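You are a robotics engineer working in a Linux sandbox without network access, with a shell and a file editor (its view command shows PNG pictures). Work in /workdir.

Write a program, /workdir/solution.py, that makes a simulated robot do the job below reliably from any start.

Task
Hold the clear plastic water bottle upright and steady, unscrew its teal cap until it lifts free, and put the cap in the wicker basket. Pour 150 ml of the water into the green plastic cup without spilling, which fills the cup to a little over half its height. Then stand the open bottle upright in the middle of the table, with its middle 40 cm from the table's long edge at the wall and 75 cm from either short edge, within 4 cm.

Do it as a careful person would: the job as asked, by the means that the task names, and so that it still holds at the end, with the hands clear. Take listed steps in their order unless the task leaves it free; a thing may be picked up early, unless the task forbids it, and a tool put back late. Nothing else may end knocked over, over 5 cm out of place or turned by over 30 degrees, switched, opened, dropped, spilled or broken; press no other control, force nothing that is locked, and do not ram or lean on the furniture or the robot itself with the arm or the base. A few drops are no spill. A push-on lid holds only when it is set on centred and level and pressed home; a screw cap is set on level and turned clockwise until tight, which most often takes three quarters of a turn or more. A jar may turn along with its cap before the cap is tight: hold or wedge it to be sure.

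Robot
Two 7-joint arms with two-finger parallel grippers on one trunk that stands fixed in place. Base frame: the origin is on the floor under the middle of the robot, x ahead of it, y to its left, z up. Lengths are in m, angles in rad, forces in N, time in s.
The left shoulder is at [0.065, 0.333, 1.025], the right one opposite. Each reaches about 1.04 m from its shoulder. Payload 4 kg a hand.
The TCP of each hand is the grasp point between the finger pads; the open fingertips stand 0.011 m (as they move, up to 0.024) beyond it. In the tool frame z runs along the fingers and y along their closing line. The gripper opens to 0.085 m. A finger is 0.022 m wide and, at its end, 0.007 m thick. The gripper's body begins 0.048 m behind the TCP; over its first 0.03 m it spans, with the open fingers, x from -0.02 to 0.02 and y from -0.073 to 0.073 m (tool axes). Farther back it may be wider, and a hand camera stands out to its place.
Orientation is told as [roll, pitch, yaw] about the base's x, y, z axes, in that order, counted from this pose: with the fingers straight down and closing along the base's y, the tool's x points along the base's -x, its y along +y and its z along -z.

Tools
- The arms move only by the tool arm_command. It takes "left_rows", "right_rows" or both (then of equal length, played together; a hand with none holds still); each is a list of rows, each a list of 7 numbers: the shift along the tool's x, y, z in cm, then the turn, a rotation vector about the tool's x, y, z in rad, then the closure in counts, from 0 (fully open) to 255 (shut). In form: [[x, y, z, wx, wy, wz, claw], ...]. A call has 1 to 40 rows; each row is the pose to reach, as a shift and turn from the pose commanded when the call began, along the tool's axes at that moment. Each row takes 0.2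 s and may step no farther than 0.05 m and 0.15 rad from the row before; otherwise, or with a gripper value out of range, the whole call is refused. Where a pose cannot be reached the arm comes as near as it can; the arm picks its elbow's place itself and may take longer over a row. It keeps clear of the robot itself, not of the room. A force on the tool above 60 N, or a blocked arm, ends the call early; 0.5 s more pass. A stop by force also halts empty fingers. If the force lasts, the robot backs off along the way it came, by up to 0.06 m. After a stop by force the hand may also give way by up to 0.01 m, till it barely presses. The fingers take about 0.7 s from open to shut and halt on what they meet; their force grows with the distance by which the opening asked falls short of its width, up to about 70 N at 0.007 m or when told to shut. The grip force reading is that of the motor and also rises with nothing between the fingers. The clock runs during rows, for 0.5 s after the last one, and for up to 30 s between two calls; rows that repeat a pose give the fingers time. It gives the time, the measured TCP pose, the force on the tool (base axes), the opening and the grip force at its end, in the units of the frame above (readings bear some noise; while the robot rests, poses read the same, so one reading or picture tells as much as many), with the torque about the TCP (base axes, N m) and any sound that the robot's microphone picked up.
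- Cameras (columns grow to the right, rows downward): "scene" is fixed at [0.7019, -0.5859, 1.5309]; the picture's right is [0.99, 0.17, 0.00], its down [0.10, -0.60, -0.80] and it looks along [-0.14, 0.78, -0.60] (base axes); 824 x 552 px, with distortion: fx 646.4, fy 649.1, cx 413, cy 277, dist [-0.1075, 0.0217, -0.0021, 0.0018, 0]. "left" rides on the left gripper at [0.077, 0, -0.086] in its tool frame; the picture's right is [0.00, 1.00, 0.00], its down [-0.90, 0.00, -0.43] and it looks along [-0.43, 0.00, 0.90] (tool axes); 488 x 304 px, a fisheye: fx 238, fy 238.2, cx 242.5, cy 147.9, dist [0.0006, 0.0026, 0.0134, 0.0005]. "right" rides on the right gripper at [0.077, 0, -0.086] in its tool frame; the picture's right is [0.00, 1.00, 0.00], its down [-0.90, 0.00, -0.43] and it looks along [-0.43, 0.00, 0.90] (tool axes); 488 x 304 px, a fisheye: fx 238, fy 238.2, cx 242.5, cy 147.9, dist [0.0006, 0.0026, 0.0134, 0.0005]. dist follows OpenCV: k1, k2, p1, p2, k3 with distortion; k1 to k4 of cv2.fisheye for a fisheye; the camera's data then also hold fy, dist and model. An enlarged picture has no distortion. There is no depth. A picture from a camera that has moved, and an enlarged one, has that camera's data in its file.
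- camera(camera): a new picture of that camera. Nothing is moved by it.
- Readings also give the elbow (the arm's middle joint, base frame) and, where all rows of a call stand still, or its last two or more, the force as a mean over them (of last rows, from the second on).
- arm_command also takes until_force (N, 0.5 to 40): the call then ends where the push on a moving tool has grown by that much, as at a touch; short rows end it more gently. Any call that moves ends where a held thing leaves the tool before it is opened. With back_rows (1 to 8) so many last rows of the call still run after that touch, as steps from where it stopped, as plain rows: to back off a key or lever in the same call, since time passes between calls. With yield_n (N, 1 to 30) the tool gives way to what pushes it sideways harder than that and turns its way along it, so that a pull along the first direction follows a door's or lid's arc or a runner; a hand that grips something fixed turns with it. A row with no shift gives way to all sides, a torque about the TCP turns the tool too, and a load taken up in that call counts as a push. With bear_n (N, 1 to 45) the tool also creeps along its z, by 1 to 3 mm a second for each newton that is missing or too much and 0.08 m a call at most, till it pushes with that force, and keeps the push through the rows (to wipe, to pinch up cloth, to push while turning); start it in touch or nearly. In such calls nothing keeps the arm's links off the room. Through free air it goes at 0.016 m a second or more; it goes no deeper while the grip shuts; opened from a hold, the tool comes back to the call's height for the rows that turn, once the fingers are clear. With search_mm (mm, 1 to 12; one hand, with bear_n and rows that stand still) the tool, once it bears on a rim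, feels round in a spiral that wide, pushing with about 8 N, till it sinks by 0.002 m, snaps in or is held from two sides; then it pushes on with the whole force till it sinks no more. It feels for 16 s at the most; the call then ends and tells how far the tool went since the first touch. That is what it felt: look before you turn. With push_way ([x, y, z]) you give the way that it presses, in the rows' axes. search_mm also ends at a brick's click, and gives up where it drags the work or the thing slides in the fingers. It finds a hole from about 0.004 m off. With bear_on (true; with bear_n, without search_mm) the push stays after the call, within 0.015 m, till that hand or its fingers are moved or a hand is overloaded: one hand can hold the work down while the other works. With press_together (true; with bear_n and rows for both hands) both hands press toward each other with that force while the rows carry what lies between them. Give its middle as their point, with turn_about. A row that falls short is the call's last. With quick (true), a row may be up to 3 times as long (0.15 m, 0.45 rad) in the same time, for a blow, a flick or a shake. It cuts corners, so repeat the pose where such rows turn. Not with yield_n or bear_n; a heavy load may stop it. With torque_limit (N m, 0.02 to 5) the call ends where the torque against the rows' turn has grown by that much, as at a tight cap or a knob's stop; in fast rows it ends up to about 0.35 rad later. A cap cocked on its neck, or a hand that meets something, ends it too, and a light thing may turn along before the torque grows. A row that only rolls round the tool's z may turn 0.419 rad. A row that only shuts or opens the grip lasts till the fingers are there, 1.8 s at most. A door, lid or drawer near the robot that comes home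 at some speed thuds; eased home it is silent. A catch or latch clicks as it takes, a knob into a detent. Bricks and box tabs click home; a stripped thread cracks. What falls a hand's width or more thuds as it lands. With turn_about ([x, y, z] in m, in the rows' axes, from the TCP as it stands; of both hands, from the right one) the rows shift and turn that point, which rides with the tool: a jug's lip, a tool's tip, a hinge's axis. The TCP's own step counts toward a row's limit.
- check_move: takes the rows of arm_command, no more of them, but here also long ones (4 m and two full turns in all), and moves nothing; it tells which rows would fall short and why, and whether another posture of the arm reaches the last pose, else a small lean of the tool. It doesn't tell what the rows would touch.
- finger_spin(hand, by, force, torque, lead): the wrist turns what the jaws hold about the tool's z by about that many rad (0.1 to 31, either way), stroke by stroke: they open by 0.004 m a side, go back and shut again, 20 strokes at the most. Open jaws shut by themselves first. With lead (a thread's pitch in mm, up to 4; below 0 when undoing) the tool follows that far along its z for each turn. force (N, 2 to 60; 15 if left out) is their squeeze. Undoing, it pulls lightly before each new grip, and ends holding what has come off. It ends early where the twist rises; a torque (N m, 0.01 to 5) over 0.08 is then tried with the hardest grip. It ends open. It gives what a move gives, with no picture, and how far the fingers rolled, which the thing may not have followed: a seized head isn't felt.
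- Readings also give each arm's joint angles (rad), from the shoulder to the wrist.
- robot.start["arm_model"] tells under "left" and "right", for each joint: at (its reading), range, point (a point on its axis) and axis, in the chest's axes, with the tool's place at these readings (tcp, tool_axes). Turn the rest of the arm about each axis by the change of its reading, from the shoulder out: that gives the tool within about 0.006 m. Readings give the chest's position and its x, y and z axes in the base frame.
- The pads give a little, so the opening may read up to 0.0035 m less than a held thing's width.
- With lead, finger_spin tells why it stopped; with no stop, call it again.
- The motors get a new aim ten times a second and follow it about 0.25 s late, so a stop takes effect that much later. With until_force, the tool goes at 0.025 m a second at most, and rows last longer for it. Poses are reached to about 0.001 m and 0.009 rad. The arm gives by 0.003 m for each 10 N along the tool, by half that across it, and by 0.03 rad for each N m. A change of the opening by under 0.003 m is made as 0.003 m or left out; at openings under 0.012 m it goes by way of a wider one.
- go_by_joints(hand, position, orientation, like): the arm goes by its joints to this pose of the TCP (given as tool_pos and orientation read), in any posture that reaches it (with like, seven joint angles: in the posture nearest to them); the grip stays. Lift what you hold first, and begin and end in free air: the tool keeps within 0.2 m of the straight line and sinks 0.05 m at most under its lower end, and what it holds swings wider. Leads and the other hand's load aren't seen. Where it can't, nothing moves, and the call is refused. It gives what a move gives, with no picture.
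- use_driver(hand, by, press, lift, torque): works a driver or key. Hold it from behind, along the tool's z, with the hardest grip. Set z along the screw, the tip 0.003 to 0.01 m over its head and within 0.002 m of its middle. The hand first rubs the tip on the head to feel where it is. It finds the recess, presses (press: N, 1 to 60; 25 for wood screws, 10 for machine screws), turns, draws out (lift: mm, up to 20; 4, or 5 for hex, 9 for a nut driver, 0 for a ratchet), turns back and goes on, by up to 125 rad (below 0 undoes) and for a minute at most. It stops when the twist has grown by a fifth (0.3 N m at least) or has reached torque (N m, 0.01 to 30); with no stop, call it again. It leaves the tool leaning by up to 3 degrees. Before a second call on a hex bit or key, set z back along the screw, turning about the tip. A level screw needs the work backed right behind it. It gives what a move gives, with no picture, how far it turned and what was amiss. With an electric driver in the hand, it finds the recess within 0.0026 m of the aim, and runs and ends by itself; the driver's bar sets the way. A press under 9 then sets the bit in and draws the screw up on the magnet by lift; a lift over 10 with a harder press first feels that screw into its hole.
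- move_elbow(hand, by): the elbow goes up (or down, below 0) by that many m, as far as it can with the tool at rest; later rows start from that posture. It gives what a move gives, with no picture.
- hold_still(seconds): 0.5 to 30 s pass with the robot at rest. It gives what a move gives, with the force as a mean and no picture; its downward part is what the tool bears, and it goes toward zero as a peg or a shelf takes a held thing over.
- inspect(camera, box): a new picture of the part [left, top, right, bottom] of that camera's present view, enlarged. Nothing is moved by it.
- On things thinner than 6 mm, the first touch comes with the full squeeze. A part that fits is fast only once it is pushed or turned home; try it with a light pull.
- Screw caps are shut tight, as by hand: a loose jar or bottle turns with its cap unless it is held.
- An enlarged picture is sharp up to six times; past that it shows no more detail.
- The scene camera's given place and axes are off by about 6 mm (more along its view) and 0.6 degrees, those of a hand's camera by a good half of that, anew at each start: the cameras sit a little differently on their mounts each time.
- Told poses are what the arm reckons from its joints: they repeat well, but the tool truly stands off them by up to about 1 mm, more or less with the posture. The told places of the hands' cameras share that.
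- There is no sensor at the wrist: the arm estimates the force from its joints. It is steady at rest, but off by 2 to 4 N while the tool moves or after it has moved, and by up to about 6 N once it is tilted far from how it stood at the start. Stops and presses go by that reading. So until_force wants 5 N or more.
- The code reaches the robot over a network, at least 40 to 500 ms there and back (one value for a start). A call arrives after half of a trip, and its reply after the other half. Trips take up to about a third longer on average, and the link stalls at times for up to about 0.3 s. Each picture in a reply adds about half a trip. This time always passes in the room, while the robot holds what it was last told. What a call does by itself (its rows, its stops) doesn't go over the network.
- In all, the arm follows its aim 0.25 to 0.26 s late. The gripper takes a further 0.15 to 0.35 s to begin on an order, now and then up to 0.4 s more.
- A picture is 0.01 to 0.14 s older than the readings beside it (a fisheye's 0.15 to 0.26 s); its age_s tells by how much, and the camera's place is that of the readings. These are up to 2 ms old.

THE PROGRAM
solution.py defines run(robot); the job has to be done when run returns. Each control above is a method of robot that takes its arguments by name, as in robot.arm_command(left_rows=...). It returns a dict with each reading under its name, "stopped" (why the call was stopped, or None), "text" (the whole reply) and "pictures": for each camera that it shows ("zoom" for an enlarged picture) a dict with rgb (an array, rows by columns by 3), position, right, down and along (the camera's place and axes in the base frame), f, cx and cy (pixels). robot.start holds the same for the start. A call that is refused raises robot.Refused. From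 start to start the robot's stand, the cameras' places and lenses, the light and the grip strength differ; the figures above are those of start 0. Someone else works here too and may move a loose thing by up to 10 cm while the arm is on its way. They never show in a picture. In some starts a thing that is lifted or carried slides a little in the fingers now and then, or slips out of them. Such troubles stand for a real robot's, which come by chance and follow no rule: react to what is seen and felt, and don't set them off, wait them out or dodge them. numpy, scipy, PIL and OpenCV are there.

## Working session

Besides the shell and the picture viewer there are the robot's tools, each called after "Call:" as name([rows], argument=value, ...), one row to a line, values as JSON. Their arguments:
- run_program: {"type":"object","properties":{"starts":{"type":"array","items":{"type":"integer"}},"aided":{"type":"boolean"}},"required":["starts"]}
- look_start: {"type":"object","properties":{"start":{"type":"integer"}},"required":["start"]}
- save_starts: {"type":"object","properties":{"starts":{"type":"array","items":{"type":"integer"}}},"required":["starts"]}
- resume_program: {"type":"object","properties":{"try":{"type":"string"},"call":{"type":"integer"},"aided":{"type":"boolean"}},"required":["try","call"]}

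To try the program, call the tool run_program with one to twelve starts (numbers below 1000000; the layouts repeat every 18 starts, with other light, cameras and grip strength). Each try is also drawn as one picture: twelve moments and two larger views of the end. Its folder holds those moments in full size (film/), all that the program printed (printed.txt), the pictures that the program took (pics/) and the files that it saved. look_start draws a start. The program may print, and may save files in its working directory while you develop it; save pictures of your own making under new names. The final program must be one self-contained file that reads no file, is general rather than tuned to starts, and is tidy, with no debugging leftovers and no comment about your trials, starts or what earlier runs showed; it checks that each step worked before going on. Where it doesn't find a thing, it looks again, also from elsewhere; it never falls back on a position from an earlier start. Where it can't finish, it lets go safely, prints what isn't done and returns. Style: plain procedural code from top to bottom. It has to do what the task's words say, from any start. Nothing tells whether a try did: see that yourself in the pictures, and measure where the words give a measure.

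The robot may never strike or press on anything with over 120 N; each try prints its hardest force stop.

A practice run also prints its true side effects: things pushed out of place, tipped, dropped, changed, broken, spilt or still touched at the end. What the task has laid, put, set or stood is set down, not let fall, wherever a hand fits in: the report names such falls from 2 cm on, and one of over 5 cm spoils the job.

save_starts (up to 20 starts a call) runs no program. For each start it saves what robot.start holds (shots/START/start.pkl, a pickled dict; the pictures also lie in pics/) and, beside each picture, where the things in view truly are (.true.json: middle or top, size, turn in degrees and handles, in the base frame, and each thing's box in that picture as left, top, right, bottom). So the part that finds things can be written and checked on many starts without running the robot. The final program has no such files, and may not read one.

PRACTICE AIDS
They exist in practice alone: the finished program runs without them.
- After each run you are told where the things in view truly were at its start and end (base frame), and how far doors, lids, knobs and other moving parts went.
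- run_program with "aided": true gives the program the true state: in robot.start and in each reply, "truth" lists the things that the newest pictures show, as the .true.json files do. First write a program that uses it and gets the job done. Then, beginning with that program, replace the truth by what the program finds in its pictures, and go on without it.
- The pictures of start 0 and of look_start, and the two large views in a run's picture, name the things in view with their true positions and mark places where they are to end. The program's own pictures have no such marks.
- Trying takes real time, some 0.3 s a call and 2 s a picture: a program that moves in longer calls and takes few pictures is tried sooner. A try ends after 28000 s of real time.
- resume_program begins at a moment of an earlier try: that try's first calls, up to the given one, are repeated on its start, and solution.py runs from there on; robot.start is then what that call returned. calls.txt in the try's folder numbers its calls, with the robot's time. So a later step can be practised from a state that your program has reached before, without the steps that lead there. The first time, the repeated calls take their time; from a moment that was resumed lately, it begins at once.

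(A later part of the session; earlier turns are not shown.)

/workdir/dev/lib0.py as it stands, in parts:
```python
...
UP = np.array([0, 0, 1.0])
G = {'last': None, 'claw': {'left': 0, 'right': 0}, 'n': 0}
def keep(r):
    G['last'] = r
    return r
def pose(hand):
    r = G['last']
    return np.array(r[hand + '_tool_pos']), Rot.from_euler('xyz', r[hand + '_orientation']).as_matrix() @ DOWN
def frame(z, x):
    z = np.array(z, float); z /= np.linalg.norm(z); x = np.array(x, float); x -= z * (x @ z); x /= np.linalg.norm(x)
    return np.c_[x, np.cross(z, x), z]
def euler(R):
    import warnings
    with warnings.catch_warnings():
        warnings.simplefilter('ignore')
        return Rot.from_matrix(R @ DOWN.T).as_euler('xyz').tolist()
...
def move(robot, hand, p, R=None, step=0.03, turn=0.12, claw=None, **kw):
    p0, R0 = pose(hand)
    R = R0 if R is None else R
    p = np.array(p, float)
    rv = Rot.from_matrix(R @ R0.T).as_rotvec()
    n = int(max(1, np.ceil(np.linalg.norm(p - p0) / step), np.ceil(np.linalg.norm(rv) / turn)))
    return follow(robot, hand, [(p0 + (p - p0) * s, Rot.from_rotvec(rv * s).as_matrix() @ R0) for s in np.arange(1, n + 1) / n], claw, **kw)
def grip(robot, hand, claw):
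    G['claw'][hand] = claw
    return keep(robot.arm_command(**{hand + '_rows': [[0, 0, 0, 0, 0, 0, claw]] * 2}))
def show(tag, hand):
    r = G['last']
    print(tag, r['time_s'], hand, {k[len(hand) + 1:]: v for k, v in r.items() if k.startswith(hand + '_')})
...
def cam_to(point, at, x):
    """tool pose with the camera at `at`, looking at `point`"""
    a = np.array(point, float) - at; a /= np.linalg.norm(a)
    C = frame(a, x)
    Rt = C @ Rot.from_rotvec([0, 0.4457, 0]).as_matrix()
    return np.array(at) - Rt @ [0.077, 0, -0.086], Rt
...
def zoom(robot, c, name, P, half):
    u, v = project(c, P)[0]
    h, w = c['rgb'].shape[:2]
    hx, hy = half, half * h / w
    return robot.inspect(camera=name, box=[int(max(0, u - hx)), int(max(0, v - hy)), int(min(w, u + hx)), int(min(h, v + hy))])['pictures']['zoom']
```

View /tmp/a.png

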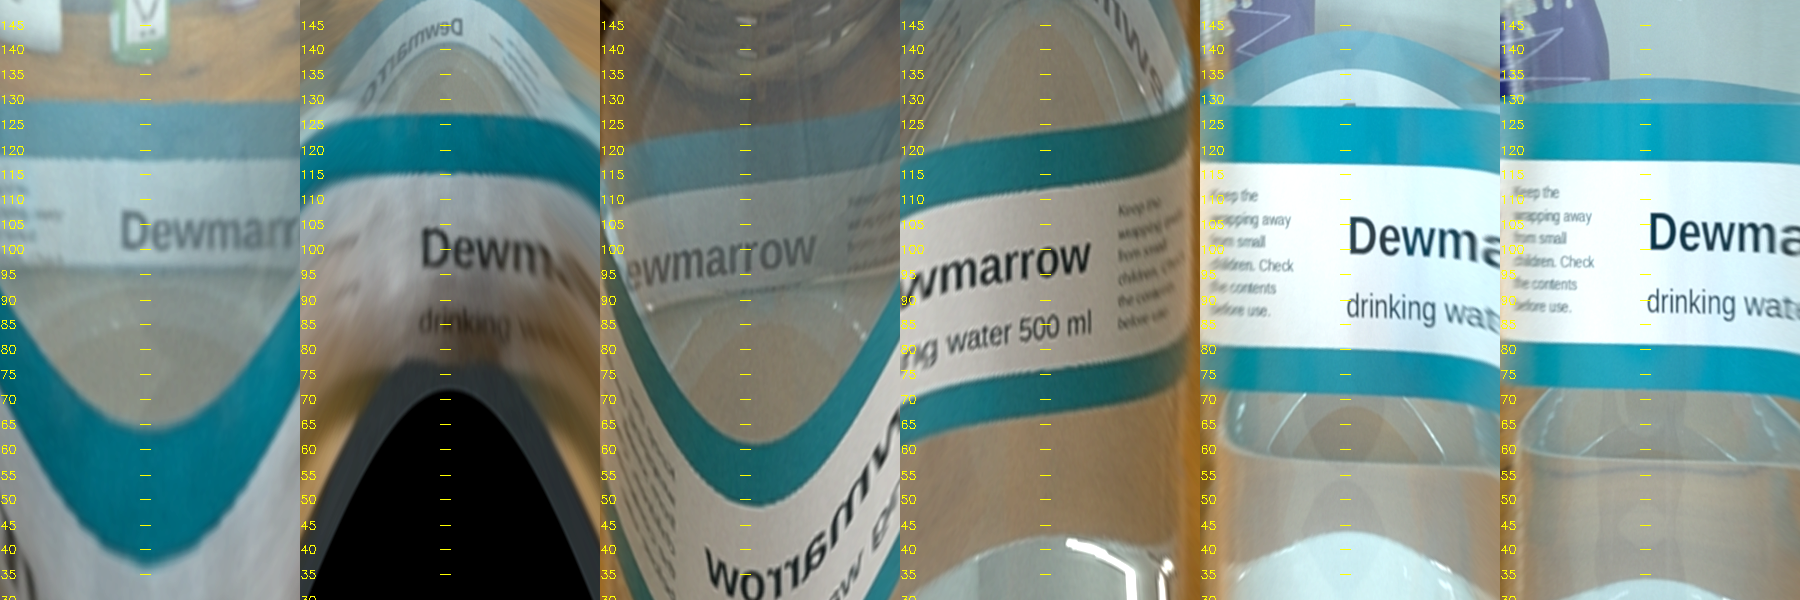

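```bash
cd /workdir/dev; cat > e8.py <<'EOF'
T = {}
def note(r, tag):
    for t in r.get('truth', []):
        if t['name'] in ('water bottle', 'plastic cup', 'wicker basket') or (t['name'] == 'bottle cap' and abs(t['size'][0] - 0.033) < 0.002 and abs(t['size'][2] - 0.016) < 0.002):
            T[t['name']] = t
        if t['name'] == 'wooden table': T['table'] = t
    pr, Rr = pose('right'); pl, Rl = pose('left')
    b = np.array(T['water bottle']['centre']); c = np.array(T['bottle cap']['centre'])
    print(f"{tag:10s} t={G['last']['time_s']} B={b} tilt={T['water bottle']['tilt']} inR={np.round(1000*Rr.T @ (b - pr))} cap inL={np.round(1000*Rl.T @ (c - pl))} C={T['plastic cup']['centre'][:2]} K={T.get('wicker basket', {}).get('centre')} gR={G['last']['right_gripper_width']},{G['last']['right_gripper_force']} gL={G['last']['left_gripper_width']}", [l for l in r['text'].split('\n') if l.startswith('heard')])
def at(name):
    return np.array([*T[name]['centre'][:2], 0.79])
def snap(robot, cam, tag):
    r = robot.camera(camera=cam); note(r, tag)
    json.dump(T, open(f'truth_{tag}.json', 'w'))
    pickle.dump({'pic': r['pictures'][cam], 'last': {k: v for k, v in G['last'].items() if k != 'pictures'}, 'truth': T}, open(f'p_{tag}.pkl', 'wb'))
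    return r['pictures'][cam]
def run(robot):
    keep(robot.start); note(robot.start, 'start')
    FLIP = frame([0, 0, -1], [1, 0, 0])
    move(robot, 'left', [0.40, 0.25, 1.22], frame([0, 0, -1], [0, -1, 0]), turn=0.14)
    p, R = cam_to([0.72, 0.2, 0.79], np.array([0.40, 0.2, 1.44]), [1, 0, 1])
    move(robot, 'left', p, R, turn=0.14); show('survey', 'left'); print(p)
    snap(robot, 'left', 'survey'); snap(robot, 'scene', 'scene')
    yaw = np.radians(20); d = np.array([np.cos(yaw), np.sin(yaw), 0]); Rg = frame(d, UP)
    r = keep(robot.go_by_joints(hand='right', position=[0.47, -0.04, 1.12], orientation=euler(Rg), like=[0.6, 0.6, -0.2, 2.2, -0.4, -1.4, 0.1])); show('ready', 'right')
    snap(robot, 'right', 'ready')
    for k in range(3):
        B = at('water bottle')
        move(robot, 'right', B - d * 0.15 + UP * 0.16, Rg); snap(robot, 'right', f'pre{k}')
        if np.linalg.norm(B - at('water bottle')) > 0.003: continue
        move(robot, 'right', B - d * 0.07 + UP * 0.10, Rg); snap(robot, 'right', f'near{k}')
        if np.linalg.norm(B - at('water bottle')) > 0.003: continue
        move(robot, 'right', B + UP * 0.10, Rg, step=0.015); snap(robot, 'right', f'at{k}')
        break
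    grip(robot, 'right', 72); snap(robot, 'right', 'gripped')
    r = move(robot, 'right', B + UP * 0.115, Rg, step=0.005); note(r, 'lifted')
    S = np.array([0.57, B[1], 0.79])
    r = move(robot, 'right', S + UP * 0.115, Rg, step=0.015); snap(robot, 'right', 'carried')
    r = move(robot, 'right', S + UP * 0.096, Rg, step=0.003, until_force=5); show('down', 'right'); note(r, 'down')
    S[:2] = T['bottle cap']['centre'][:2]
    move(robot, 'left', S + UP * 0.30, FLIP); show('above', 'left')
    c = snap(robot, 'left', 'hover')
    zoom(robot, c, 'left', S + UP * 0.23, 60)
    move(robot, 'left', S + UP * 0.246, FLIP, step=0.01, claw=100)
    r = keep(robot.finger_spin(hand='left', by=-12, force=30, torque=2.0, lead=-3)); print(r['text'].split('\n')[-3:]); note(r, 'spun'); show('spun', 'left')
    G['claw']['left'] = 255
    r = move(robot, 'left', pose('left')[0] + UP * 0.035, step=0.01); snap(robot, 'left', 'capup')
    for k in range(3):
        K = at('wicker basket') if 'wicker basket' in T else np.array(T['table']['top']) + [-0.2, 0.25, 0]
        move(robot, 'left', K + UP * 0.27, FLIP); snap(robot, 'left', f'basket{k}')
        if np.linalg.norm(K - at('wicker basket')) < 0.01: break
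    r = move(robot, 'left', K + UP * 0.14, FLIP); snap(robot, 'left', 'basketlow')
    K = at('wicker basket')
    r = move(robot, 'left', K + UP * 0.055, FLIP); note(r, 'in')
    r = move(robot, 'left', K + UP * 0.015, FLIP, step=0.003, until_force=6); show('touch', 'left')
    grip(robot, 'left', 110)
    move(robot, 'left', K + UP * 0.24, FLIP, claw=110); grip(robot, 'left', 0); snap(robot, 'left', 'left')
    C = at('plastic cup')
    a, e = np.radians(115), np.radians(60); Tc = C + UP * 0.08
    p, R = cam_to(Tc, Tc + 0.36 * np.array([np.cos(a) * np.cos(e), np.sin(a) * np.cos(e), np.sin(e)]), [-np.cos(a), -np.sin(a), 1])
    move(robot, 'left', [0.58, 0.33, 1.22], R); show('wait', 'left'); snap(robot, 'left', 'wait')
    yaw = np.radians(10); d = np.array([np.cos(yaw), np.sin(yaw), 0]); side = -np.cross(d, UP); Rp = frame(d, UP)
    r = move(robot, 'right', S + [0.05, 0, 0.23], Rg, step=0.02); note(r, 'high')
    r = move(robot, 'right', C - side * 0.12 + UP * 0.23, Rp, step=0.02); note(r, 'over'); show('over', 'right')
    r = move(robot, 'right', C - side * 0.12 + UP * 0.13, Rp, step=0.02); note(r, 'beside')
    move(robot, 'left', p, R); show('view', 'left'); print(p)
    c = snap(robot, 'left', 'view'); zoom(robot, c, 'left', at('plastic cup') + UP * 0.1, 60)
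    C = at('plastic cup')
    r = move(robot, 'right', C - side * 0.125 + UP * 0.13, Rot.from_rotvec(-d * np.radians(68)).as_matrix() @ Rp, turn=0.06); show('tilted', 'right')
    c = snap(robot, 'left', 'tilted'); zoom(robot, c, 'left', C + UP * 0.12, 60)
    snap(robot, 'right', 'tiltedR')
    r = move(robot, 'right', C - side * 0.125 + UP * 0.13, Rp, turn=0.06); note(r, 'back')
    move(robot, 'left', [0.5, 0.35, 1.25], R)
    r = move(robot, 'right', C - side * 0.12 + UP * 0.23, Rp, step=0.02); note(r, 'high')
    Gl = np.array(T['table']['top'])
    r = move(robot, 'right', Gl + UP * 0.23, Rg, step=0.02); note(r, 'goalhigh'); show('goal', 'right')
    r = move(robot, 'right', Gl + UP * 0.125, Rg, step=0.02); snap(robot, 'right', 'goal')
    r = move(robot, 'right', Gl + UP * 0.09, Rg, step=0.003, until_force=5); show('down', 'right'); note(r, 'down')
    grip(robot, 'right', 0)
    move(robot, 'right', pose('right')[0] - Rg[:, 2] * 0.12, step=0.02); snap(robot, 'right', 'end')
EOF
cat lib0.py e8.py > ../solution.py
```

```text
(no output)
```

Call:
run_program(starts=[1,2,3], aided=true)

```text
start 1: the program ran to its end; ended at 123 s after 57 calls; force stops 0; side effects: none; picture: runs/011_start1/film.png
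truly, at the start (base frame, m): water bottle middle [0.62, 0.07, 0.906], turned -90.0 degrees; plastic cup middle [0.62, -0.13, 0.84], turned -90.0 degrees; wooden table top [0.8, 0.1, 0.79], turned -90.0 degrees; bottle cap middle [0.62, 0.07, 1.018], turned -90.0 degrees; wicker basket middle [0.6, 0.35, 0.845], turned 0.0 degrees
truly, at the end (base frame, m): water bottle middle [0.805, 0.103, 0.906], turned -85.0 degrees; plastic cup middle [0.62, -0.13, 0.84], turned -90.0 degrees; wooden table top [0.8, 0.1, 0.79], turned -90.0 degrees; bottle cap middle [0.805, 0.103, 1.019], turned -60.0 degrees; wicker basket middle [0.6, 0.35, 0.845], turned 0.0 degrees; lotion bottle middle [1.059, 0.007, 0.884], turned -88.0 degrees; powder bottle middle [1.061, 0.126, 0.863], turned -87.0 degrees; bottle cap middle [1.061, 0.126, 0.94], turned -87.0 degrees; bottle cap middle [1.059, 0.007, 0.975], turned -88.0 degrees; lotion bottle middle [1.035, 0.252, 0.877], turned -90.0 degrees; flip lid middle [1.035, 0.252, 0.969], turned to -0.0 degrees (shut 0.0, open 150.0); lotion bottle middle [1.056, -0.109, 0.884], turned -102.0 degrees; bottle cap middle [1.056, -0.109, 0.975], turned -102.0 degrees; nail brush middle [0.9, 0.42, 0.807], turned -20.0 degrees
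truly, parts that move: flip lid turns from 0 (shut) to 150 (open) degrees: -0 at the start, -0 to -0 on the way, -0 at the end; wipes lid turns from 0 (shut) to 172 (open) degrees: 163.2 at the start, 163.2 to 163.2 on the way, 163.2 at the end
 t=92.0 B=[ 0.635 -0.249  0.937] tilt=7 inR=[17.  0. -6.] cap inL=[135.  48. 231.] C=[0.62, -0.13] K=[0.6, 0.35, 0.845] gR=0.0633,10.0 gL=0.0847 []
tilted 97.3 right {'tool_pos': [0.642, -0.2528, 0.9207], 'orientation': [1.574, 0.382, -1.394], 'ft_force': [2.9, 5.1, -1.8], 'moment': [0.0, -0.37, -0.28], 'gripper_width': 0.0633, 'gripper_force': 9.9, 'joint angles': [0.548, 1.204, 0.6, 2.374, -0.12, -1.869, 0.593], 'elbow': [0.4, -0.13, 1.1719]}
tilted     t=97.3 B=[ 0.633 -0.238  0.927] tilt=67 inR=[17. -0. -6.] cap inL=[  5.  19. 183.] C=[0.62, -0.13] K=[0.6, 0.35, 0.845] gR=0.0633,9.9 gL=0.0847 []
tiltedR    t=97.3 B=[ 0.633 -0.238  0.927] tilt=67 inR=[17. -0. -6.] cap inL=[  5.  19. 183.] C=[0.62, -0.13] K=[0.6, 0.35, 0.845] gR=0.0633,9.9 gL=0.0847 []
back       t=103.0 B=[ 0.636 -0.256  0.937] tilt=6 inR=[17.  1. -6.] cap inL=[138.  50. 236.] C=[0.62, -0.13] K=[0.6, 0.35, 0.845] gR=0.0633,9.9 gL=0.0847 []
high       t=108.2 B=[ 0.635 -0.249  1.038] tilt=6 inR=[18.  1. -6.] cap inL=[256. 143. 533.] C=[0.62, -0.13] K=[0.6, 0.35, 0.845] gR=0.0633,9.7 gL=0.0847 []
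goalhigh   t=113.1 B=[0.795 0.098 1.036] tilt=7 inR=[17.  0. -6.] cap inL=[ 116. -150.  335.] C=[0.62, -0.13] K=[0.6, 0.35, 0.845] gR=0.0633,9.9 gL=0.0847 []
goal 113.1 right {'tool_pos': [0.8009, 0.1003, 1.0191], 'orientation': [0.447, 1.571, -2.344], 'ft_force': [2.7, 3.9, -1.8], 'moment': [-0.14, -0.25, 0.05], 'gripper_width': 0.0633, 'gripper_force': 9.9, 'joint angles': [0.656, 0.983, 0.061, 1.452, -0.36, -0.881, 0.183], 'elbow': [0.3409, -0.1211, 1.2579]}
goal       t=115.0 B=[0.794 0.097 0.932] tilt=7 inR=[17. -0. -7.] cap inL=[  31. -148.  395.] C=[0.62, -0.13] K=[0.6, 0.35, 0.845] gR=0.0633,9.5 gL=0.0847 []
STOPPED stopped in row 12 (right hand): the force on the tool changed by as much as was asked; the commanded pose now lies on the row's line, as far along as the tool got
down 118.5 right {'tool_pos': [0.8009, 0.1003, 0.891], 'orientation': [-2.965, 1.564, 0.526], 'ft_force': [2.8, 3.1, 1.5], 'moment': [-0.3, -0.12, 0.17], 'gripper_width': 0.0633, 'gripper_force': 9.2, 'joint angles': [0.653, 1.239, 0.056, 1.381, -0.328, -1.065, 0.108], 'elbow': [0.3789, -0.0919, 1.161]}
down       t=118.5 B=[0.795 0.098 0.908] tilt=6 inR=[17.  0. -6.] cap inL=[  11. -152.  407.] C=[0.62, -0.13] K=[0.6, 0.35, 0.845] gR=0.0633,9.2 gL=0.0847 []
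end        t=122.3 B=[0.805 0.103 0.906] tilt=0 inR=[ 15.  -0. 127.] cap inL=[  10. -174.  408.] C=[0.62, -0.13] K=[0.6, 0.35, 0.845] gR=0.0851,0.2 gL=0.0847 []

start 2: the program ran to its end; ended at 121 s after 57 calls; force stops 0; side effects: none; picture: runs/011_start2/film.png
truly, at the start (base frame, m): water bottle middle [0.67, 0.07, 0.906], turned -90.0 degrees; plastic cup middle [0.67, -0.13, 0.84], turned -90.0 degrees; wooden table top [0.85, 0.1, 0.79], turned -90.0 degrees; bottle cap middle [0.67, 0.07, 1.018], turned -90.0 degrees; wicker basket middle [0.65, 0.35, 0.845], turned 0.0 degrees
truly, at the end (base frame, m): water bottle middle [0.85, 0.1, 0.906], turned -85.0 degrees; plastic cup middle [0.67, -0.13, 0.84], turned -90.0 degrees; wooden table top [0.85, 0.1, 0.79], turned -90.0 degrees; wicker basket middle [0.65, 0.35, 0.845], turned 0.0 degrees; bottle cap middle [0.651, 0.351, 0.806], turned 92.0 degrees; lotion bottle middle [1.109, 0.007, 0.884], turned -88.0 degrees; powder bottle middle [1.111, 0.126, 0.863], turned -87.0 degrees; bottle cap middle [1.111, 0.126, 0.94], turned -87.0 degrees; bottle cap middle [1.109, 0.007, 0.975], turned -88.0 degrees; lotion bottle middle [1.085, 0.252, 0.877], turned -90.0 degrees; lotion bottle middle [1.106, -0.109, 0.884], turned -102.0 degrees; flip lid middle [1.085, 0.252, 0.969], turned to -0.0 degrees (shut 0.0, open 150.0); bottle cap middle [1.106, -0.109, 0.975], turned -102.0 degrees; nail brush middle [0.95, 0.42, 0.807], turned -20.0 degrees
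truly, parts that move: flip lid turns from 0 (shut) to 150 (open) degrees: -0 at the start, -0 to -0 on the way, -0 at the end; wipes lid turns from 0 (shut) to 172 (open) degrees: 163.2 at the start, 163.2 to 163.2 on the way, 163.2 at the end
lt=0 inR=[17. -0. -0.] cap inL=[-382. -186.  -93.] C=[0.67, -0.13] K=[0.65, 0.35, 0.845] gR=0.062,14.1 gL=0.0853 []
tilted 97.2 right {'tool_pos': [0.6916, -0.2533, 0.9195], 'orientation': [1.576, 0.384, -1.387], 'ft_force': [-3.7, -3.8, -3.9], 'moment': [0.09, -0.19, 0.46], 'gripper_width': 0.0623, 'gripper_force': 15.1, 'joint angles': [0.33, 1.093, 0.353, 2.215, 0.017, -1.721, 0.878], 'elbow': [0.4159, -0.2141, 1.2169]}
tilted     t=97.2 B=[ 0.689 -0.238  0.926] tilt=68 inR=[17.  0.  0.] cap inL=[-382. -186.  -93.] C=[0.67, -0.13] K=[0.65, 0.35, 0.845] gR=0.0623,15.1 gL=0.0853 []
tiltedR    t=97.2 B=[ 0.689 -0.238  0.926] tilt=68 inR=[17.  0.  0.] cap inL=[-382. -186.  -93.] C=[0.67, -0.13] K=[0.65, 0.35, 0.845] gR=0.0623,15.1 gL=0.0853 []
back       t=102.1 B=[ 0.692 -0.253  0.937] tilt=0 inR=[16. -0. -0.] cap inL=[-382. -186.  -93.] C=[0.67, -0.13] K=[0.65, 0.35, 0.845] gR=0.062,14.7 gL=0.0853 []
high       t=107.0 B=[ 0.69  -0.248  1.036] tilt=0 inR=[16. -0. -1.] cap inL=[-333. -138.  289.] C=[0.67, -0.13] K=[0.65, 0.35, 0.845] gR=0.062,13.8 gL=0.0853 []
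goalhigh   t=111.8 B=[0.849 0.1   1.037] tilt=0 inR=[16. -1. -1.] cap inL=[-333. -137.  290.] C=[0.67, -0.13] K=[0.65, 0.35, 0.845] gR=0.062,14.5 gL=0.0853 []
goal 111.8 right {'tool_pos': [0.85, 0.0997, 1.021], 'orientation': [3.101, 1.571, 0.304], 'ft_force': [-1.8, -4.8, -3.6], 'moment': [0.21, -0.38, 0.58], 'gripper_width': 0.062, 'gripper_force': 14.5, 'joint angles': [0.476, 1.065, -0.197, 1.264, -0.312, -0.817, 0.394], 'elbow': [0.389, -0.1661, 1.2301]}
goal       t=113.5 B=[0.85  0.1   0.931] tilt=0 inR=[16. -0. -1.] cap inL=[-333. -138.  289.] C=[0.67, -0.13] K=[0.65, 0.35, 0.845] gR=0.062,14.2 gL=0.0853 []
STOPPED stopped in row 12 (right hand): the force on the tool changed by as much as was asked; the commanded pose now lies on the row's line, as far along as the tool got
down 116.6 right {'tool_pos': [0.8507, 0.1004, 0.89], 'orientation': [3.063, 1.571, 0.267], 'ft_force': [-2.7, -3.7, -0.8], 'moment': [0.15, -0.26, 0.39], 'gripper_width': 0.062, 'gripper_force': 14.5, 'joint angles': [0.49, 1.309, -0.176, 1.187, -0.227, -0.969, 0.304], 'elbow': [0.4211, -0.1438, 1.1351]}
down       t=116.6 B=[0.85  0.1   0.907] tilt=0 inR=[17.  0. -1.] cap inL=[-333. -138.  289.] C=[0.67, -0.13] K=[0.65, 0.35, 0.845] gR=0.062,14.5 gL=0.0853 []
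end        t=120.5 B=[0.85  0.1   0.906] tilt=0 inR=[ 17.  -2. 120.] cap inL=[-333. -138.  289.] C=[0.67, -0.13] K=[0.65, 0.35, 0.845] gR=0.0849,0.0 gL=0.0853 []

start 3: the program ran to its end; ended at 131 s after 57 calls; force stops 0; side effects: none; picture: runs/011_start3/film.png
truly, at the start (base frame, m): water bottle middle [0.67, 0.12, 0.906], turned -90.0 degrees; plastic cup middle [0.67, -0.08, 0.84], turned -90.0 degrees; wooden table top [0.85, 0.15, 0.79], turned -90.0 degrees; bottle cap middle [0.67, 0.12, 1.018], turned -90.0 degrees
truly, at the end (base frame, m): water bottle middle [0.849, 0.15, 0.906], turned -81.0 degrees; plastic cup middle [0.67, -0.08, 0.84], turned -90.0 degrees; wooden table top [0.85, 0.15, 0.79], turned -90.0 degrees; wicker basket middle [0.65, 0.4, 0.845], turned 0.0 degrees; bottle cap middle [0.653, 0.4, 0.806], turned 98.0 degrees; lotion bottle middle [1.109, 0.057, 0.884], turned -88.0 degrees; bottle cap middle [1.111, 0.176, 0.94], turned -87.0 degrees; powder bottle middle [1.111, 0.176, 0.863], turned -87.0 degrees; bottle cap middle [1.109, 0.057, 0.975], turned -88.0 degrees; lotion bottle middle [1.085, 0.302, 0.877], turned -90.0 degrees; flip lid middle [1.085, 0.302, 0.969], turned to -0.0 degrees (shut 0.0, open 150.0); lotion bottle middle [1.106, -0.059, 0.884], turned -102.0 degrees; bottle cap middle [1.106, -0.059, 0.975], turned -102.0 degrees; nail brush middle [0.95, 0.47, 0.807], turned -20.0 degrees
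truly, parts that move: flip lid turns from 0 (shut) to 150 (open) degrees: -0 at the start, -0 to -0 on the way, -0 at the end; wipes lid turns from 0 (shut) to 172 (open) degrees: 163.2 at the start, 163.2 to 163.2 on the way, 163.2 at the end
0 inR=[ 8.  0. -1.] cap inL=[-381. -191.  -89.] C=[0.67, -0.08] K=[0.65, 0.4, 0.845] gR=0.0624,15.9 gL=0.0852 []
tilted 104.5 right {'tool_pos': [0.6922, -0.2028, 0.9203], 'orientation': [1.573, 0.382, -1.396], 'ft_force': [0.4, 0.1, -3.9], 'moment': [-0.22, 0.16, -0.04], 'gripper_width': 0.0628, 'gripper_force': 15.7, 'joint angles': [0.45, 1.075, 0.305, 2.192, -0.126, -1.644, 0.909], 'elbow': [0.3969, -0.1742, 1.2231]}
tilted     t=104.5 B=[ 0.69  -0.196  0.923] tilt=68 inR=[ 8. -0. -1.] cap inL=[-381. -189.  -89.] C=[0.67, -0.08] K=[0.65, 0.4, 0.845] gR=0.0628,15.7 gL=0.0852 []
tiltedR    t=104.5 B=[ 0.69  -0.196  0.923] tilt=68 inR=[ 8. -0. -1.] cap inL=[-381. -189.  -89.] C=[0.67, -0.08] K=[0.65, 0.4, 0.845] gR=0.0628,15.7 gL=0.0852 []
back       t=110.5 B=[ 0.69  -0.205  0.927] tilt=0 inR=[ 8.  1. -2.] cap inL=[-381. -189.  -89.] C=[0.67, -0.08] K=[0.65, 0.4, 0.845] gR=0.0624,15.0 gL=0.0852 []
high       t=115.5 B=[ 0.689 -0.199  1.029] tilt=0 inR=[ 8.  0. -1.] cap inL=[-354. -162.  266.] C=[0.67, -0.08] K=[0.65, 0.4, 0.845] gR=0.0624,15.2 gL=0.0852 []
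goalhigh   t=121.0 B=[0.849 0.15  1.029] tilt=0 inR=[ 9.  0. -1.] cap inL=[-354. -162.  266.] C=[0.67, -0.08] K=[0.65, 0.4, 0.845] gR=0.0624,15.6 gL=0.0852 []
goal 121.0 right {'tool_pos': [0.8501, 0.1506, 1.0204], 'orientation': [-2.911, 1.571, 0.58], 'ft_force': [-0.8, 1.1, -3.9], 'moment': [-0.22, 0.09, -0.24], 'gripper_width': 0.0624, 'gripper_force': 15.6, 'joint angles': [0.543, 1.121, -0.216, 1.122, -0.41, -0.764, 0.506], 'elbow': [0.3869, -0.1391, 1.209]}
goal       t=123.7 B=[0.848 0.149 0.923] tilt=0 inR=[ 9.  0. -2.] cap inL=[-354. -162.  266.] C=[0.67, -0.08] K=[0.65, 0.4, 0.845] gR=0.0624,15.2 gL=0.0852 []
STOPPED stopped in row 9 (right hand): the force on the tool changed by as much as was asked; the commanded pose now lies on the row's line, as far along as the tool got
down 126.7 right {'tool_pos': [0.8502, 0.15, 0.8983], 'orientation': [2.841, 1.569, 0.054], 'ft_force': [-0.8, 0.2, -1.3], 'moment': [-0.27, -0.05, -0.11], 'gripper_width': 0.0624, 'gripper_force': 15.3, 'joint angles': [0.555, 1.34, -0.194, 1.056, -0.311, -0.895, 0.394], 'elbow': [0.4109, -0.119, 1.1219]}
down       t=126.7 B=[0.849 0.149 0.907] tilt=0 inR=[ 9.  1. -1.] cap inL=[-354. -162.  266.] C=[0.67, -0.08] K=[0.65, 0.4, 0.845] gR=0.0624,15.3 gL=0.0852 []
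end        t=130.2 B=[0.849 0.15  0.906] tilt=0 inR=[  8.  -0. 120.] cap inL=[-354. -162.  266.] C=[0.67, -0.08] K=[0.65, 0.4, 0.845] gR=0.0852,0.0 gL=0.0852 []
```

```bash
cd /workdir/runs; cut -c1-260 011_start1/printed.txt | head -32; echo; grep -E "^(gripped|lifted|carried|down|hover|spun|\[|capup|high|over|beside)" 011_start3/printed.txt | cut -c1-220
```

```text
start      t=0.0 B=[0.62  0.07  0.906] tilt=0 inR=[-275.  221.  268.] cap inL=[-197. -110.  116.] C=[0.62, -0.13] K=[0.6, 0.35, 0.845] gR=0.0851,0.0 gL=0.0851 []
survey 6.4 left {'tool_pos': [0.4204, 0.1995, 1.3257], 'orientation': [-0.01, 0.904, 3.14], 'ft_force': [0.1, 0.7, -3.9], 'moment': [0.02, -0.81, -0.36], 'gripper_width': 0.0851, 'gripper_force': 0.1, 'joint angles': [-0.588, -0.49, -0.597, 1.562, -0.22, 1.079
[0.4199 0.2    1.3263]
survey     t=6.4 B=[0.62  0.07  0.906] tilt=0 inR=[-275.  221.  268.] cap inL=[-118.  133.  346.] C=[0.62, -0.13] K=[0.6, 0.35, 0.845] gR=0.0851,0.1 gL=0.0851 []
scene      t=6.4 B=[0.62  0.07  0.906] tilt=0 inR=[-275.  221.  268.] cap inL=[-118.  133.  346.] C=[0.62, -0.13] K=[0.6, 0.35, 0.845] gR=0.0851,0.1 gL=0.0851 []
ready 17.3 right {'tool_pos': [0.4695, -0.0396, 1.1205], 'orientation': [0.502, 1.571, -2.292], 'ft_force': [2.9, 2.6, 1.0], 'moment': [-0.22, -0.4, 0.24], 'gripper_width': 0.0851, 'gripper_force': 0.1, 'joint angles': [0.559, 0.384, -0.55, 2.527, -0.714, -1.4
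ready      t=17.3 B=[0.62  0.07  0.906] tilt=0 inR=[-215.  -52.  179.] cap inL=[-118.  132.  347.] C=[0.62, -0.13] K=[0.6, 0.35, 0.845] gR=0.0851,0.1 gL=0.0851 []
pre0       t=19.7 B=[0.62  0.07  0.906] tilt=0 inR=[-44.  -0. 150.] cap inL=[-118.  132.  347.] C=[0.62, -0.13] K=[0.6, 0.35, 0.845] gR=0.0851,0.0 gL=0.0851 []
near0      t=21.6 B=[0.62  0.07  0.906] tilt=0 inR=[16. -0. 70.] cap inL=[-118.  132.  347.] C=[0.62, -0.13] K=[0.6, 0.35, 0.845] gR=0.0851,0.1 gL=0.0851 []
at0        t=23.6 B=[0.62  0.07  0.906] tilt=0 inR=[16.  0. -0.] cap inL=[-118.  132.  347.] C=[0.62, -0.13] K=[0.6, 0.35, 0.845] gR=0.0851,0.1 gL=0.0851 []
gripped    t=25.4 B=[0.62  0.07  0.906] tilt=0 inR=[15.  0.  0.] cap inL=[-118.  132.  347.] C=[0.62, -0.13] K=[0.6, 0.35, 0.845] gR=0.0636,12.6 gL=0.0851 []
lifted     t=27.0 B=[0.621 0.07  0.92 ] tilt=0 inR=[16. -0.  0.] cap inL=[-106.  132.  339.] C=[0.62, -0.13] K=[0.6, 0.35, 0.845] gR=0.0636,12.5 gL=0.0851 []
carried    t=28.5 B=[0.57  0.071 0.921] tilt=0 inR=[16. -0.  0.] cap inL=[-137.  131.  298.] C=[0.62, -0.13] K=[0.6, 0.35, 0.845] gR=0.0636,11.9 gL=0.0851 []
STOPPED stopped in row 7 (right hand): the force on the tool changed by as much as was asked; the commanded pose now lies on the row's line, as far along as the tool got
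down 31.1 right {'tool_pos': [0.5699, 0.0699, 0.8908], 'orientation': [-2.838, 1.571, 0.646], 'ft_force': [2.3, 1.9, 2.1], 'moment': [-0.3, -0.16, 0.27], 'gripper_width': 0.0636, 'gripper_force': 12.2, 'joint angles': [0.876, 1.134, -0.073, 2.051, -0.565, -1.6
down       t=31.1 B=[0.571 0.07  0.907] tilt=0 inR=[16.  0.  1.] cap inL=[-147.  132.  307.] C=[0.62, -0.13] K=[0.6, 0.35, 0.845] gR=0.0636,12.2 gL=0.0851 []
above 34.3 left {'tool_pos': [0.5707, 0.07, 1.0898], 'orientation': [-0.004, -0.003, -3.14], 'ft_force': [-1.0, 0.4, -0.1], 'moment': [-0.02, -0.3, -0.17], 'gripper_width': 0.0851, 'gripper_force': 0.1, 'joint angles': [-2.384, -0.803, -2.093, 0.721, -0.705, 1
hover      t=34.3 B=[0.57  0.07  0.907] tilt=0 inR=[16. -0.  0.] cap inL=[-0.  0. 71.] C=[0.62, -0.13] K=[0.6, 0.35, 0.845] gR=0.0636,11.5 gL=0.0851 []
['fingers rolled: -0.663', 'strokes: 1', 'stopped: the grip shut on nothing']
spun       t=58.3 B=[0.563 0.064 0.909] tilt=8 inR=[18.  1. -7.] cap inL=[28. -0. 17.] C=[0.62, -0.13] K=[0.6, 0.35, 0.845] gR=0.0633,10.0 gL=0.0 []
spun 58.3 left {'tool_pos': [0.5725, 0.0747, 1.0371], 'orientation': [-0.009, 0.005, 0.667], 'ft_force': [0.4, 1.9, -2.1], 'mean force': [0.47, 1.86, -2.08], 'moment': [-0.17, -0.11, -0.06], 'gripper_width': 0.0, 'gripper_force': 44.4, 'joint angles': [-2.557,
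capup      t=59.8 B=[0.563 0.065 0.909] tilt=8 inR=[18.  0. -7.] cap inL=[27. -0. 52.] C=[0.62, -0.13] K=[0.6, 0.35, 0.845] gR=0.0633,9.4 gL=0.0 []
basket0    t=65.0 B=[0.563 0.065 0.909] tilt=7 inR=[18.  0. -7.] cap inL=[-49. 293.  41.] C=[0.62, -0.13] K=[0.6, 0.35, 0.845] gR=0.0633,10.1 gL=0.0 []
basketlow  t=67.0 B=[0.564 0.065 0.909] tilt=7 inR=[18.  0. -6.] cap inL=[-49. 293. -92.] C=[0.62, -0.13] K=[0.6, 0.35, 0.845] gR=0.0633,10.2 gL=0.0 []
in         t=68.7 B=[0.564 0.065 0.909] tilt=7 inR=[18.  0. -6.] cap inL=[ -49.  292. -175.] C=[0.62, -0.13] K=[0.6, 0.35, 0.845] gR=0.0633,9.8 gL=0.0 []
STOPPED stopped in row 11 (left hand): the force on the tool changed by as much as was asked; the commanded pose now lies on the row's line, as far along as the tool got
touch 71.6 left {'tool_pos': [0.5999, 0.3495, 0.8214], 'orientation': [-0.002, 0.002, 3.14], 'ft_force': [0.4, 1.3, -1.7], 'moment': [-0.19, -0.01, -0.1], 'gripper_width': 0.0, 'gripper_force': 44.4, 'joint angles': [-2.723, -0.965, -2.178, 1.449, -0.826, 1.16
left       t=77.2 B=[0.564 0.065 0.909] tilt=7 inR=[18.  0. -6.] cap inL=[-48. 291.   9.] C=[0.62, -0.13] K=[0.6, 0.35, 0.845] gR=0.0633,9.7 gL=0.0847 []
wait 80.8 left {'tool_pos': [0.5805, 0.33, 1.2153], 'orientation': [0.017, 0.95, 2.049], 'ft_force': [-0.7, -0.9, -4.5], 'moment': [-0.31, -0.55, -0.15], 'gripper_width': 0.0847, 'gripper_force': 0.1, 'joint angles': [-3.058, -0.579, -1.953, 1.239, -1.442, 2.0
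wait       t=80.8 B=[0.564 0.065 0.909] tilt=7 inR=[18.  0. -6.] cap inL=[-26. 144. 302.] C=[0.62, -0.13] K=[0.6, 0.35, 0.845] gR=0.0633,9.5 gL=0.0847 []
high       t=83.2 B=[0.616 0.067 1.038] tilt=7 inR=[17.  1. -6.] cap inL=[ 90.  97. 244.] C=[0.62, -0.13] K=[0.6, 0.35, 0.845] gR=0.0633,10.0 gL=0.0847 []
over       t=87.1 B=[ 0.635 -0.25   1.037] tilt=7 inR=[17.  0. -6.] cap inL=[255. 223. 481.] C=[0.62, -0.13] K=[0.6, 0.35, 0.845] gR=0.0633,9.8 gL=0.0847 []

[0.4199 0.2    1.3263]
gripped    t=26.3 B=[0.671 0.12  0.906] tilt=0 inR=[16.  1.  1.] cap inL=[-87.  79. 388.] C=[0.67, -0.08] K=[0.65, 0.4, 0.845] gR=0.0628,15.2 gL=0.0852 []
lifted     t=28.1 B=[0.671 0.119 0.92 ] tilt=0 inR=[16.  0.  1.] cap inL=[-76.  80. 379.] C=[0.67, -0.08] K=[0.65, 0.4, 0.845] gR=0.0628,15.2 gL=0.0852 []
carried    t=30.2 B=[0.569 0.12  0.914] tilt=2 inR=[ 8.  1. -1.] cap inL=[-146.   80.  300.] C=[0.67, -0.08] K=[0.65, 0.4, 0.845] gR=0.0624,8.8 gL=0.0852 []
down 32.4 right {'tool_pos': [0.5702, 0.1205, 0.8983], 'orientation': [1.797, 1.571, -0.993], 'ft_force': [0.0, 0.1, -1.1], 'moment': [-0.17, 0.05, 0.05], 'gripper_width': 0.0624, 'gripper_force': 8.7, 'joint angles': [0
down       t=32.4 B=[0.569 0.12  0.907] tilt=1 inR=[ 9.  0. -1.] cap inL=[-150.   80.  305.] C=[0.67, -0.08] K=[0.65, 0.4, 0.845] gR=0.0624,8.7 gL=0.0852 []
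hover      t=35.1 B=[0.569 0.119 0.907] tilt=1 inR=[ 8.  1. -1.] cap inL=[ 1.  0. 72.] C=[0.67, -0.08] K=[0.65, 0.4, 0.845] gR=0.0624,8.8 gL=0.0852 []
['fingers rolled: -5.585', 'strokes: 3', 'stopped: it has come off its thread and is still held']
spun       t=64.1 B=[0.569 0.119 0.907] tilt=0 inR=[ 8.  1. -1.] cap inL=[ 1.  0. 17.] C=[0.67, -0.08] K=[0.65, 0.4, 0.845] gR=0.0624,15.2 gL=0.0324 []
spun 64.1 left {'tool_pos': [0.5689, 0.1191, 1.0437], 'orientation': [0.007, -0.013, -0.693], 'ft_force': [0.8, 2.0, 0.3], 'moment': [-0.5, -0.05, -0.14], 'gripper_width': 0.0324, 'gripper_force': 60.9, 'joint angles': [
capup      t=65.7 B=[0.569 0.119 0.907] tilt=0 inR=[ 8.  1. -1.] cap inL=[ 1. -0. 17.] C=[0.67, -0.08] K=[0.65, 0.4, 0.845] gR=0.0624,15.6 gL=0.0324 []
high       t=89.8 B=[0.617 0.118 1.028] tilt=0 inR=[ 8.  1. -1.] cap inL=[-360.  -95.  208.] C=[0.67, -0.08] K=[0.65, 0.4, 0.845] gR=0.0624,15.1 gL=0.0852 []
over       t=94.1 B=[ 0.688 -0.199  1.029] tilt=0 inR=[ 9.  0. -1.] cap inL=[-360.  -95.  208.] C=[0.67, -0.08] K=[0.65, 0.4, 0.845] gR=0.0624,16.0 gL=0.0852 []
over 94.1 right {'tool_pos': [0.6891, -0.1985, 1.02], 'orientation': [2.96, 1.571, -0.019], 'ft_force': [-1.0, 0.5, -2.9], 'moment': [-0.38, 0.24, -0.16], 'gripper_width': 0.0624, 'gripper_force': 16.0, 'joint angles': [
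beside     t=96.1 B=[ 0.689 -0.2    0.928] tilt=0 inR=[ 8.  1. -1.] cap inL=[-360.  -95.  208.] C=[0.67, -0.08] K=[0.65, 0.4, 0.845] gR=0.0624,15.3 gL=0.0852 []
[0.6055 0.0584 1.0696]
high       t=115.5 B=[ 0.689 -0.199  1.029] tilt=0 inR=[ 8.  0. -1.] cap inL=[-354. -162.  266.] C=[0.67, -0.08] K=[0.65, 0.4, 0.845] gR=0.0624,15.2 gL=0.0852 []
down 126.7 right {'tool_pos': [0.8502, 0.15, 0.8983], 'orientation': [2.841, 1.569, 0.054], 'ft_force': [-0.8, 0.2, -1.3], 'moment': [-0.27, -0.05, -0.11], 'gripper_width': 0.0624, 'gripper_force': 15.3, 'joint angles': 
down       t=126.7 B=[0.849 0.149 0.907] tilt=0 inR=[ 9.  1. -1.] cap inL=[-354. -162.  266.] C=[0.67, -0.08] K=[0.65, 0.4, 0.845] gR=0.0624,15.3 gL=0.0852 []
```

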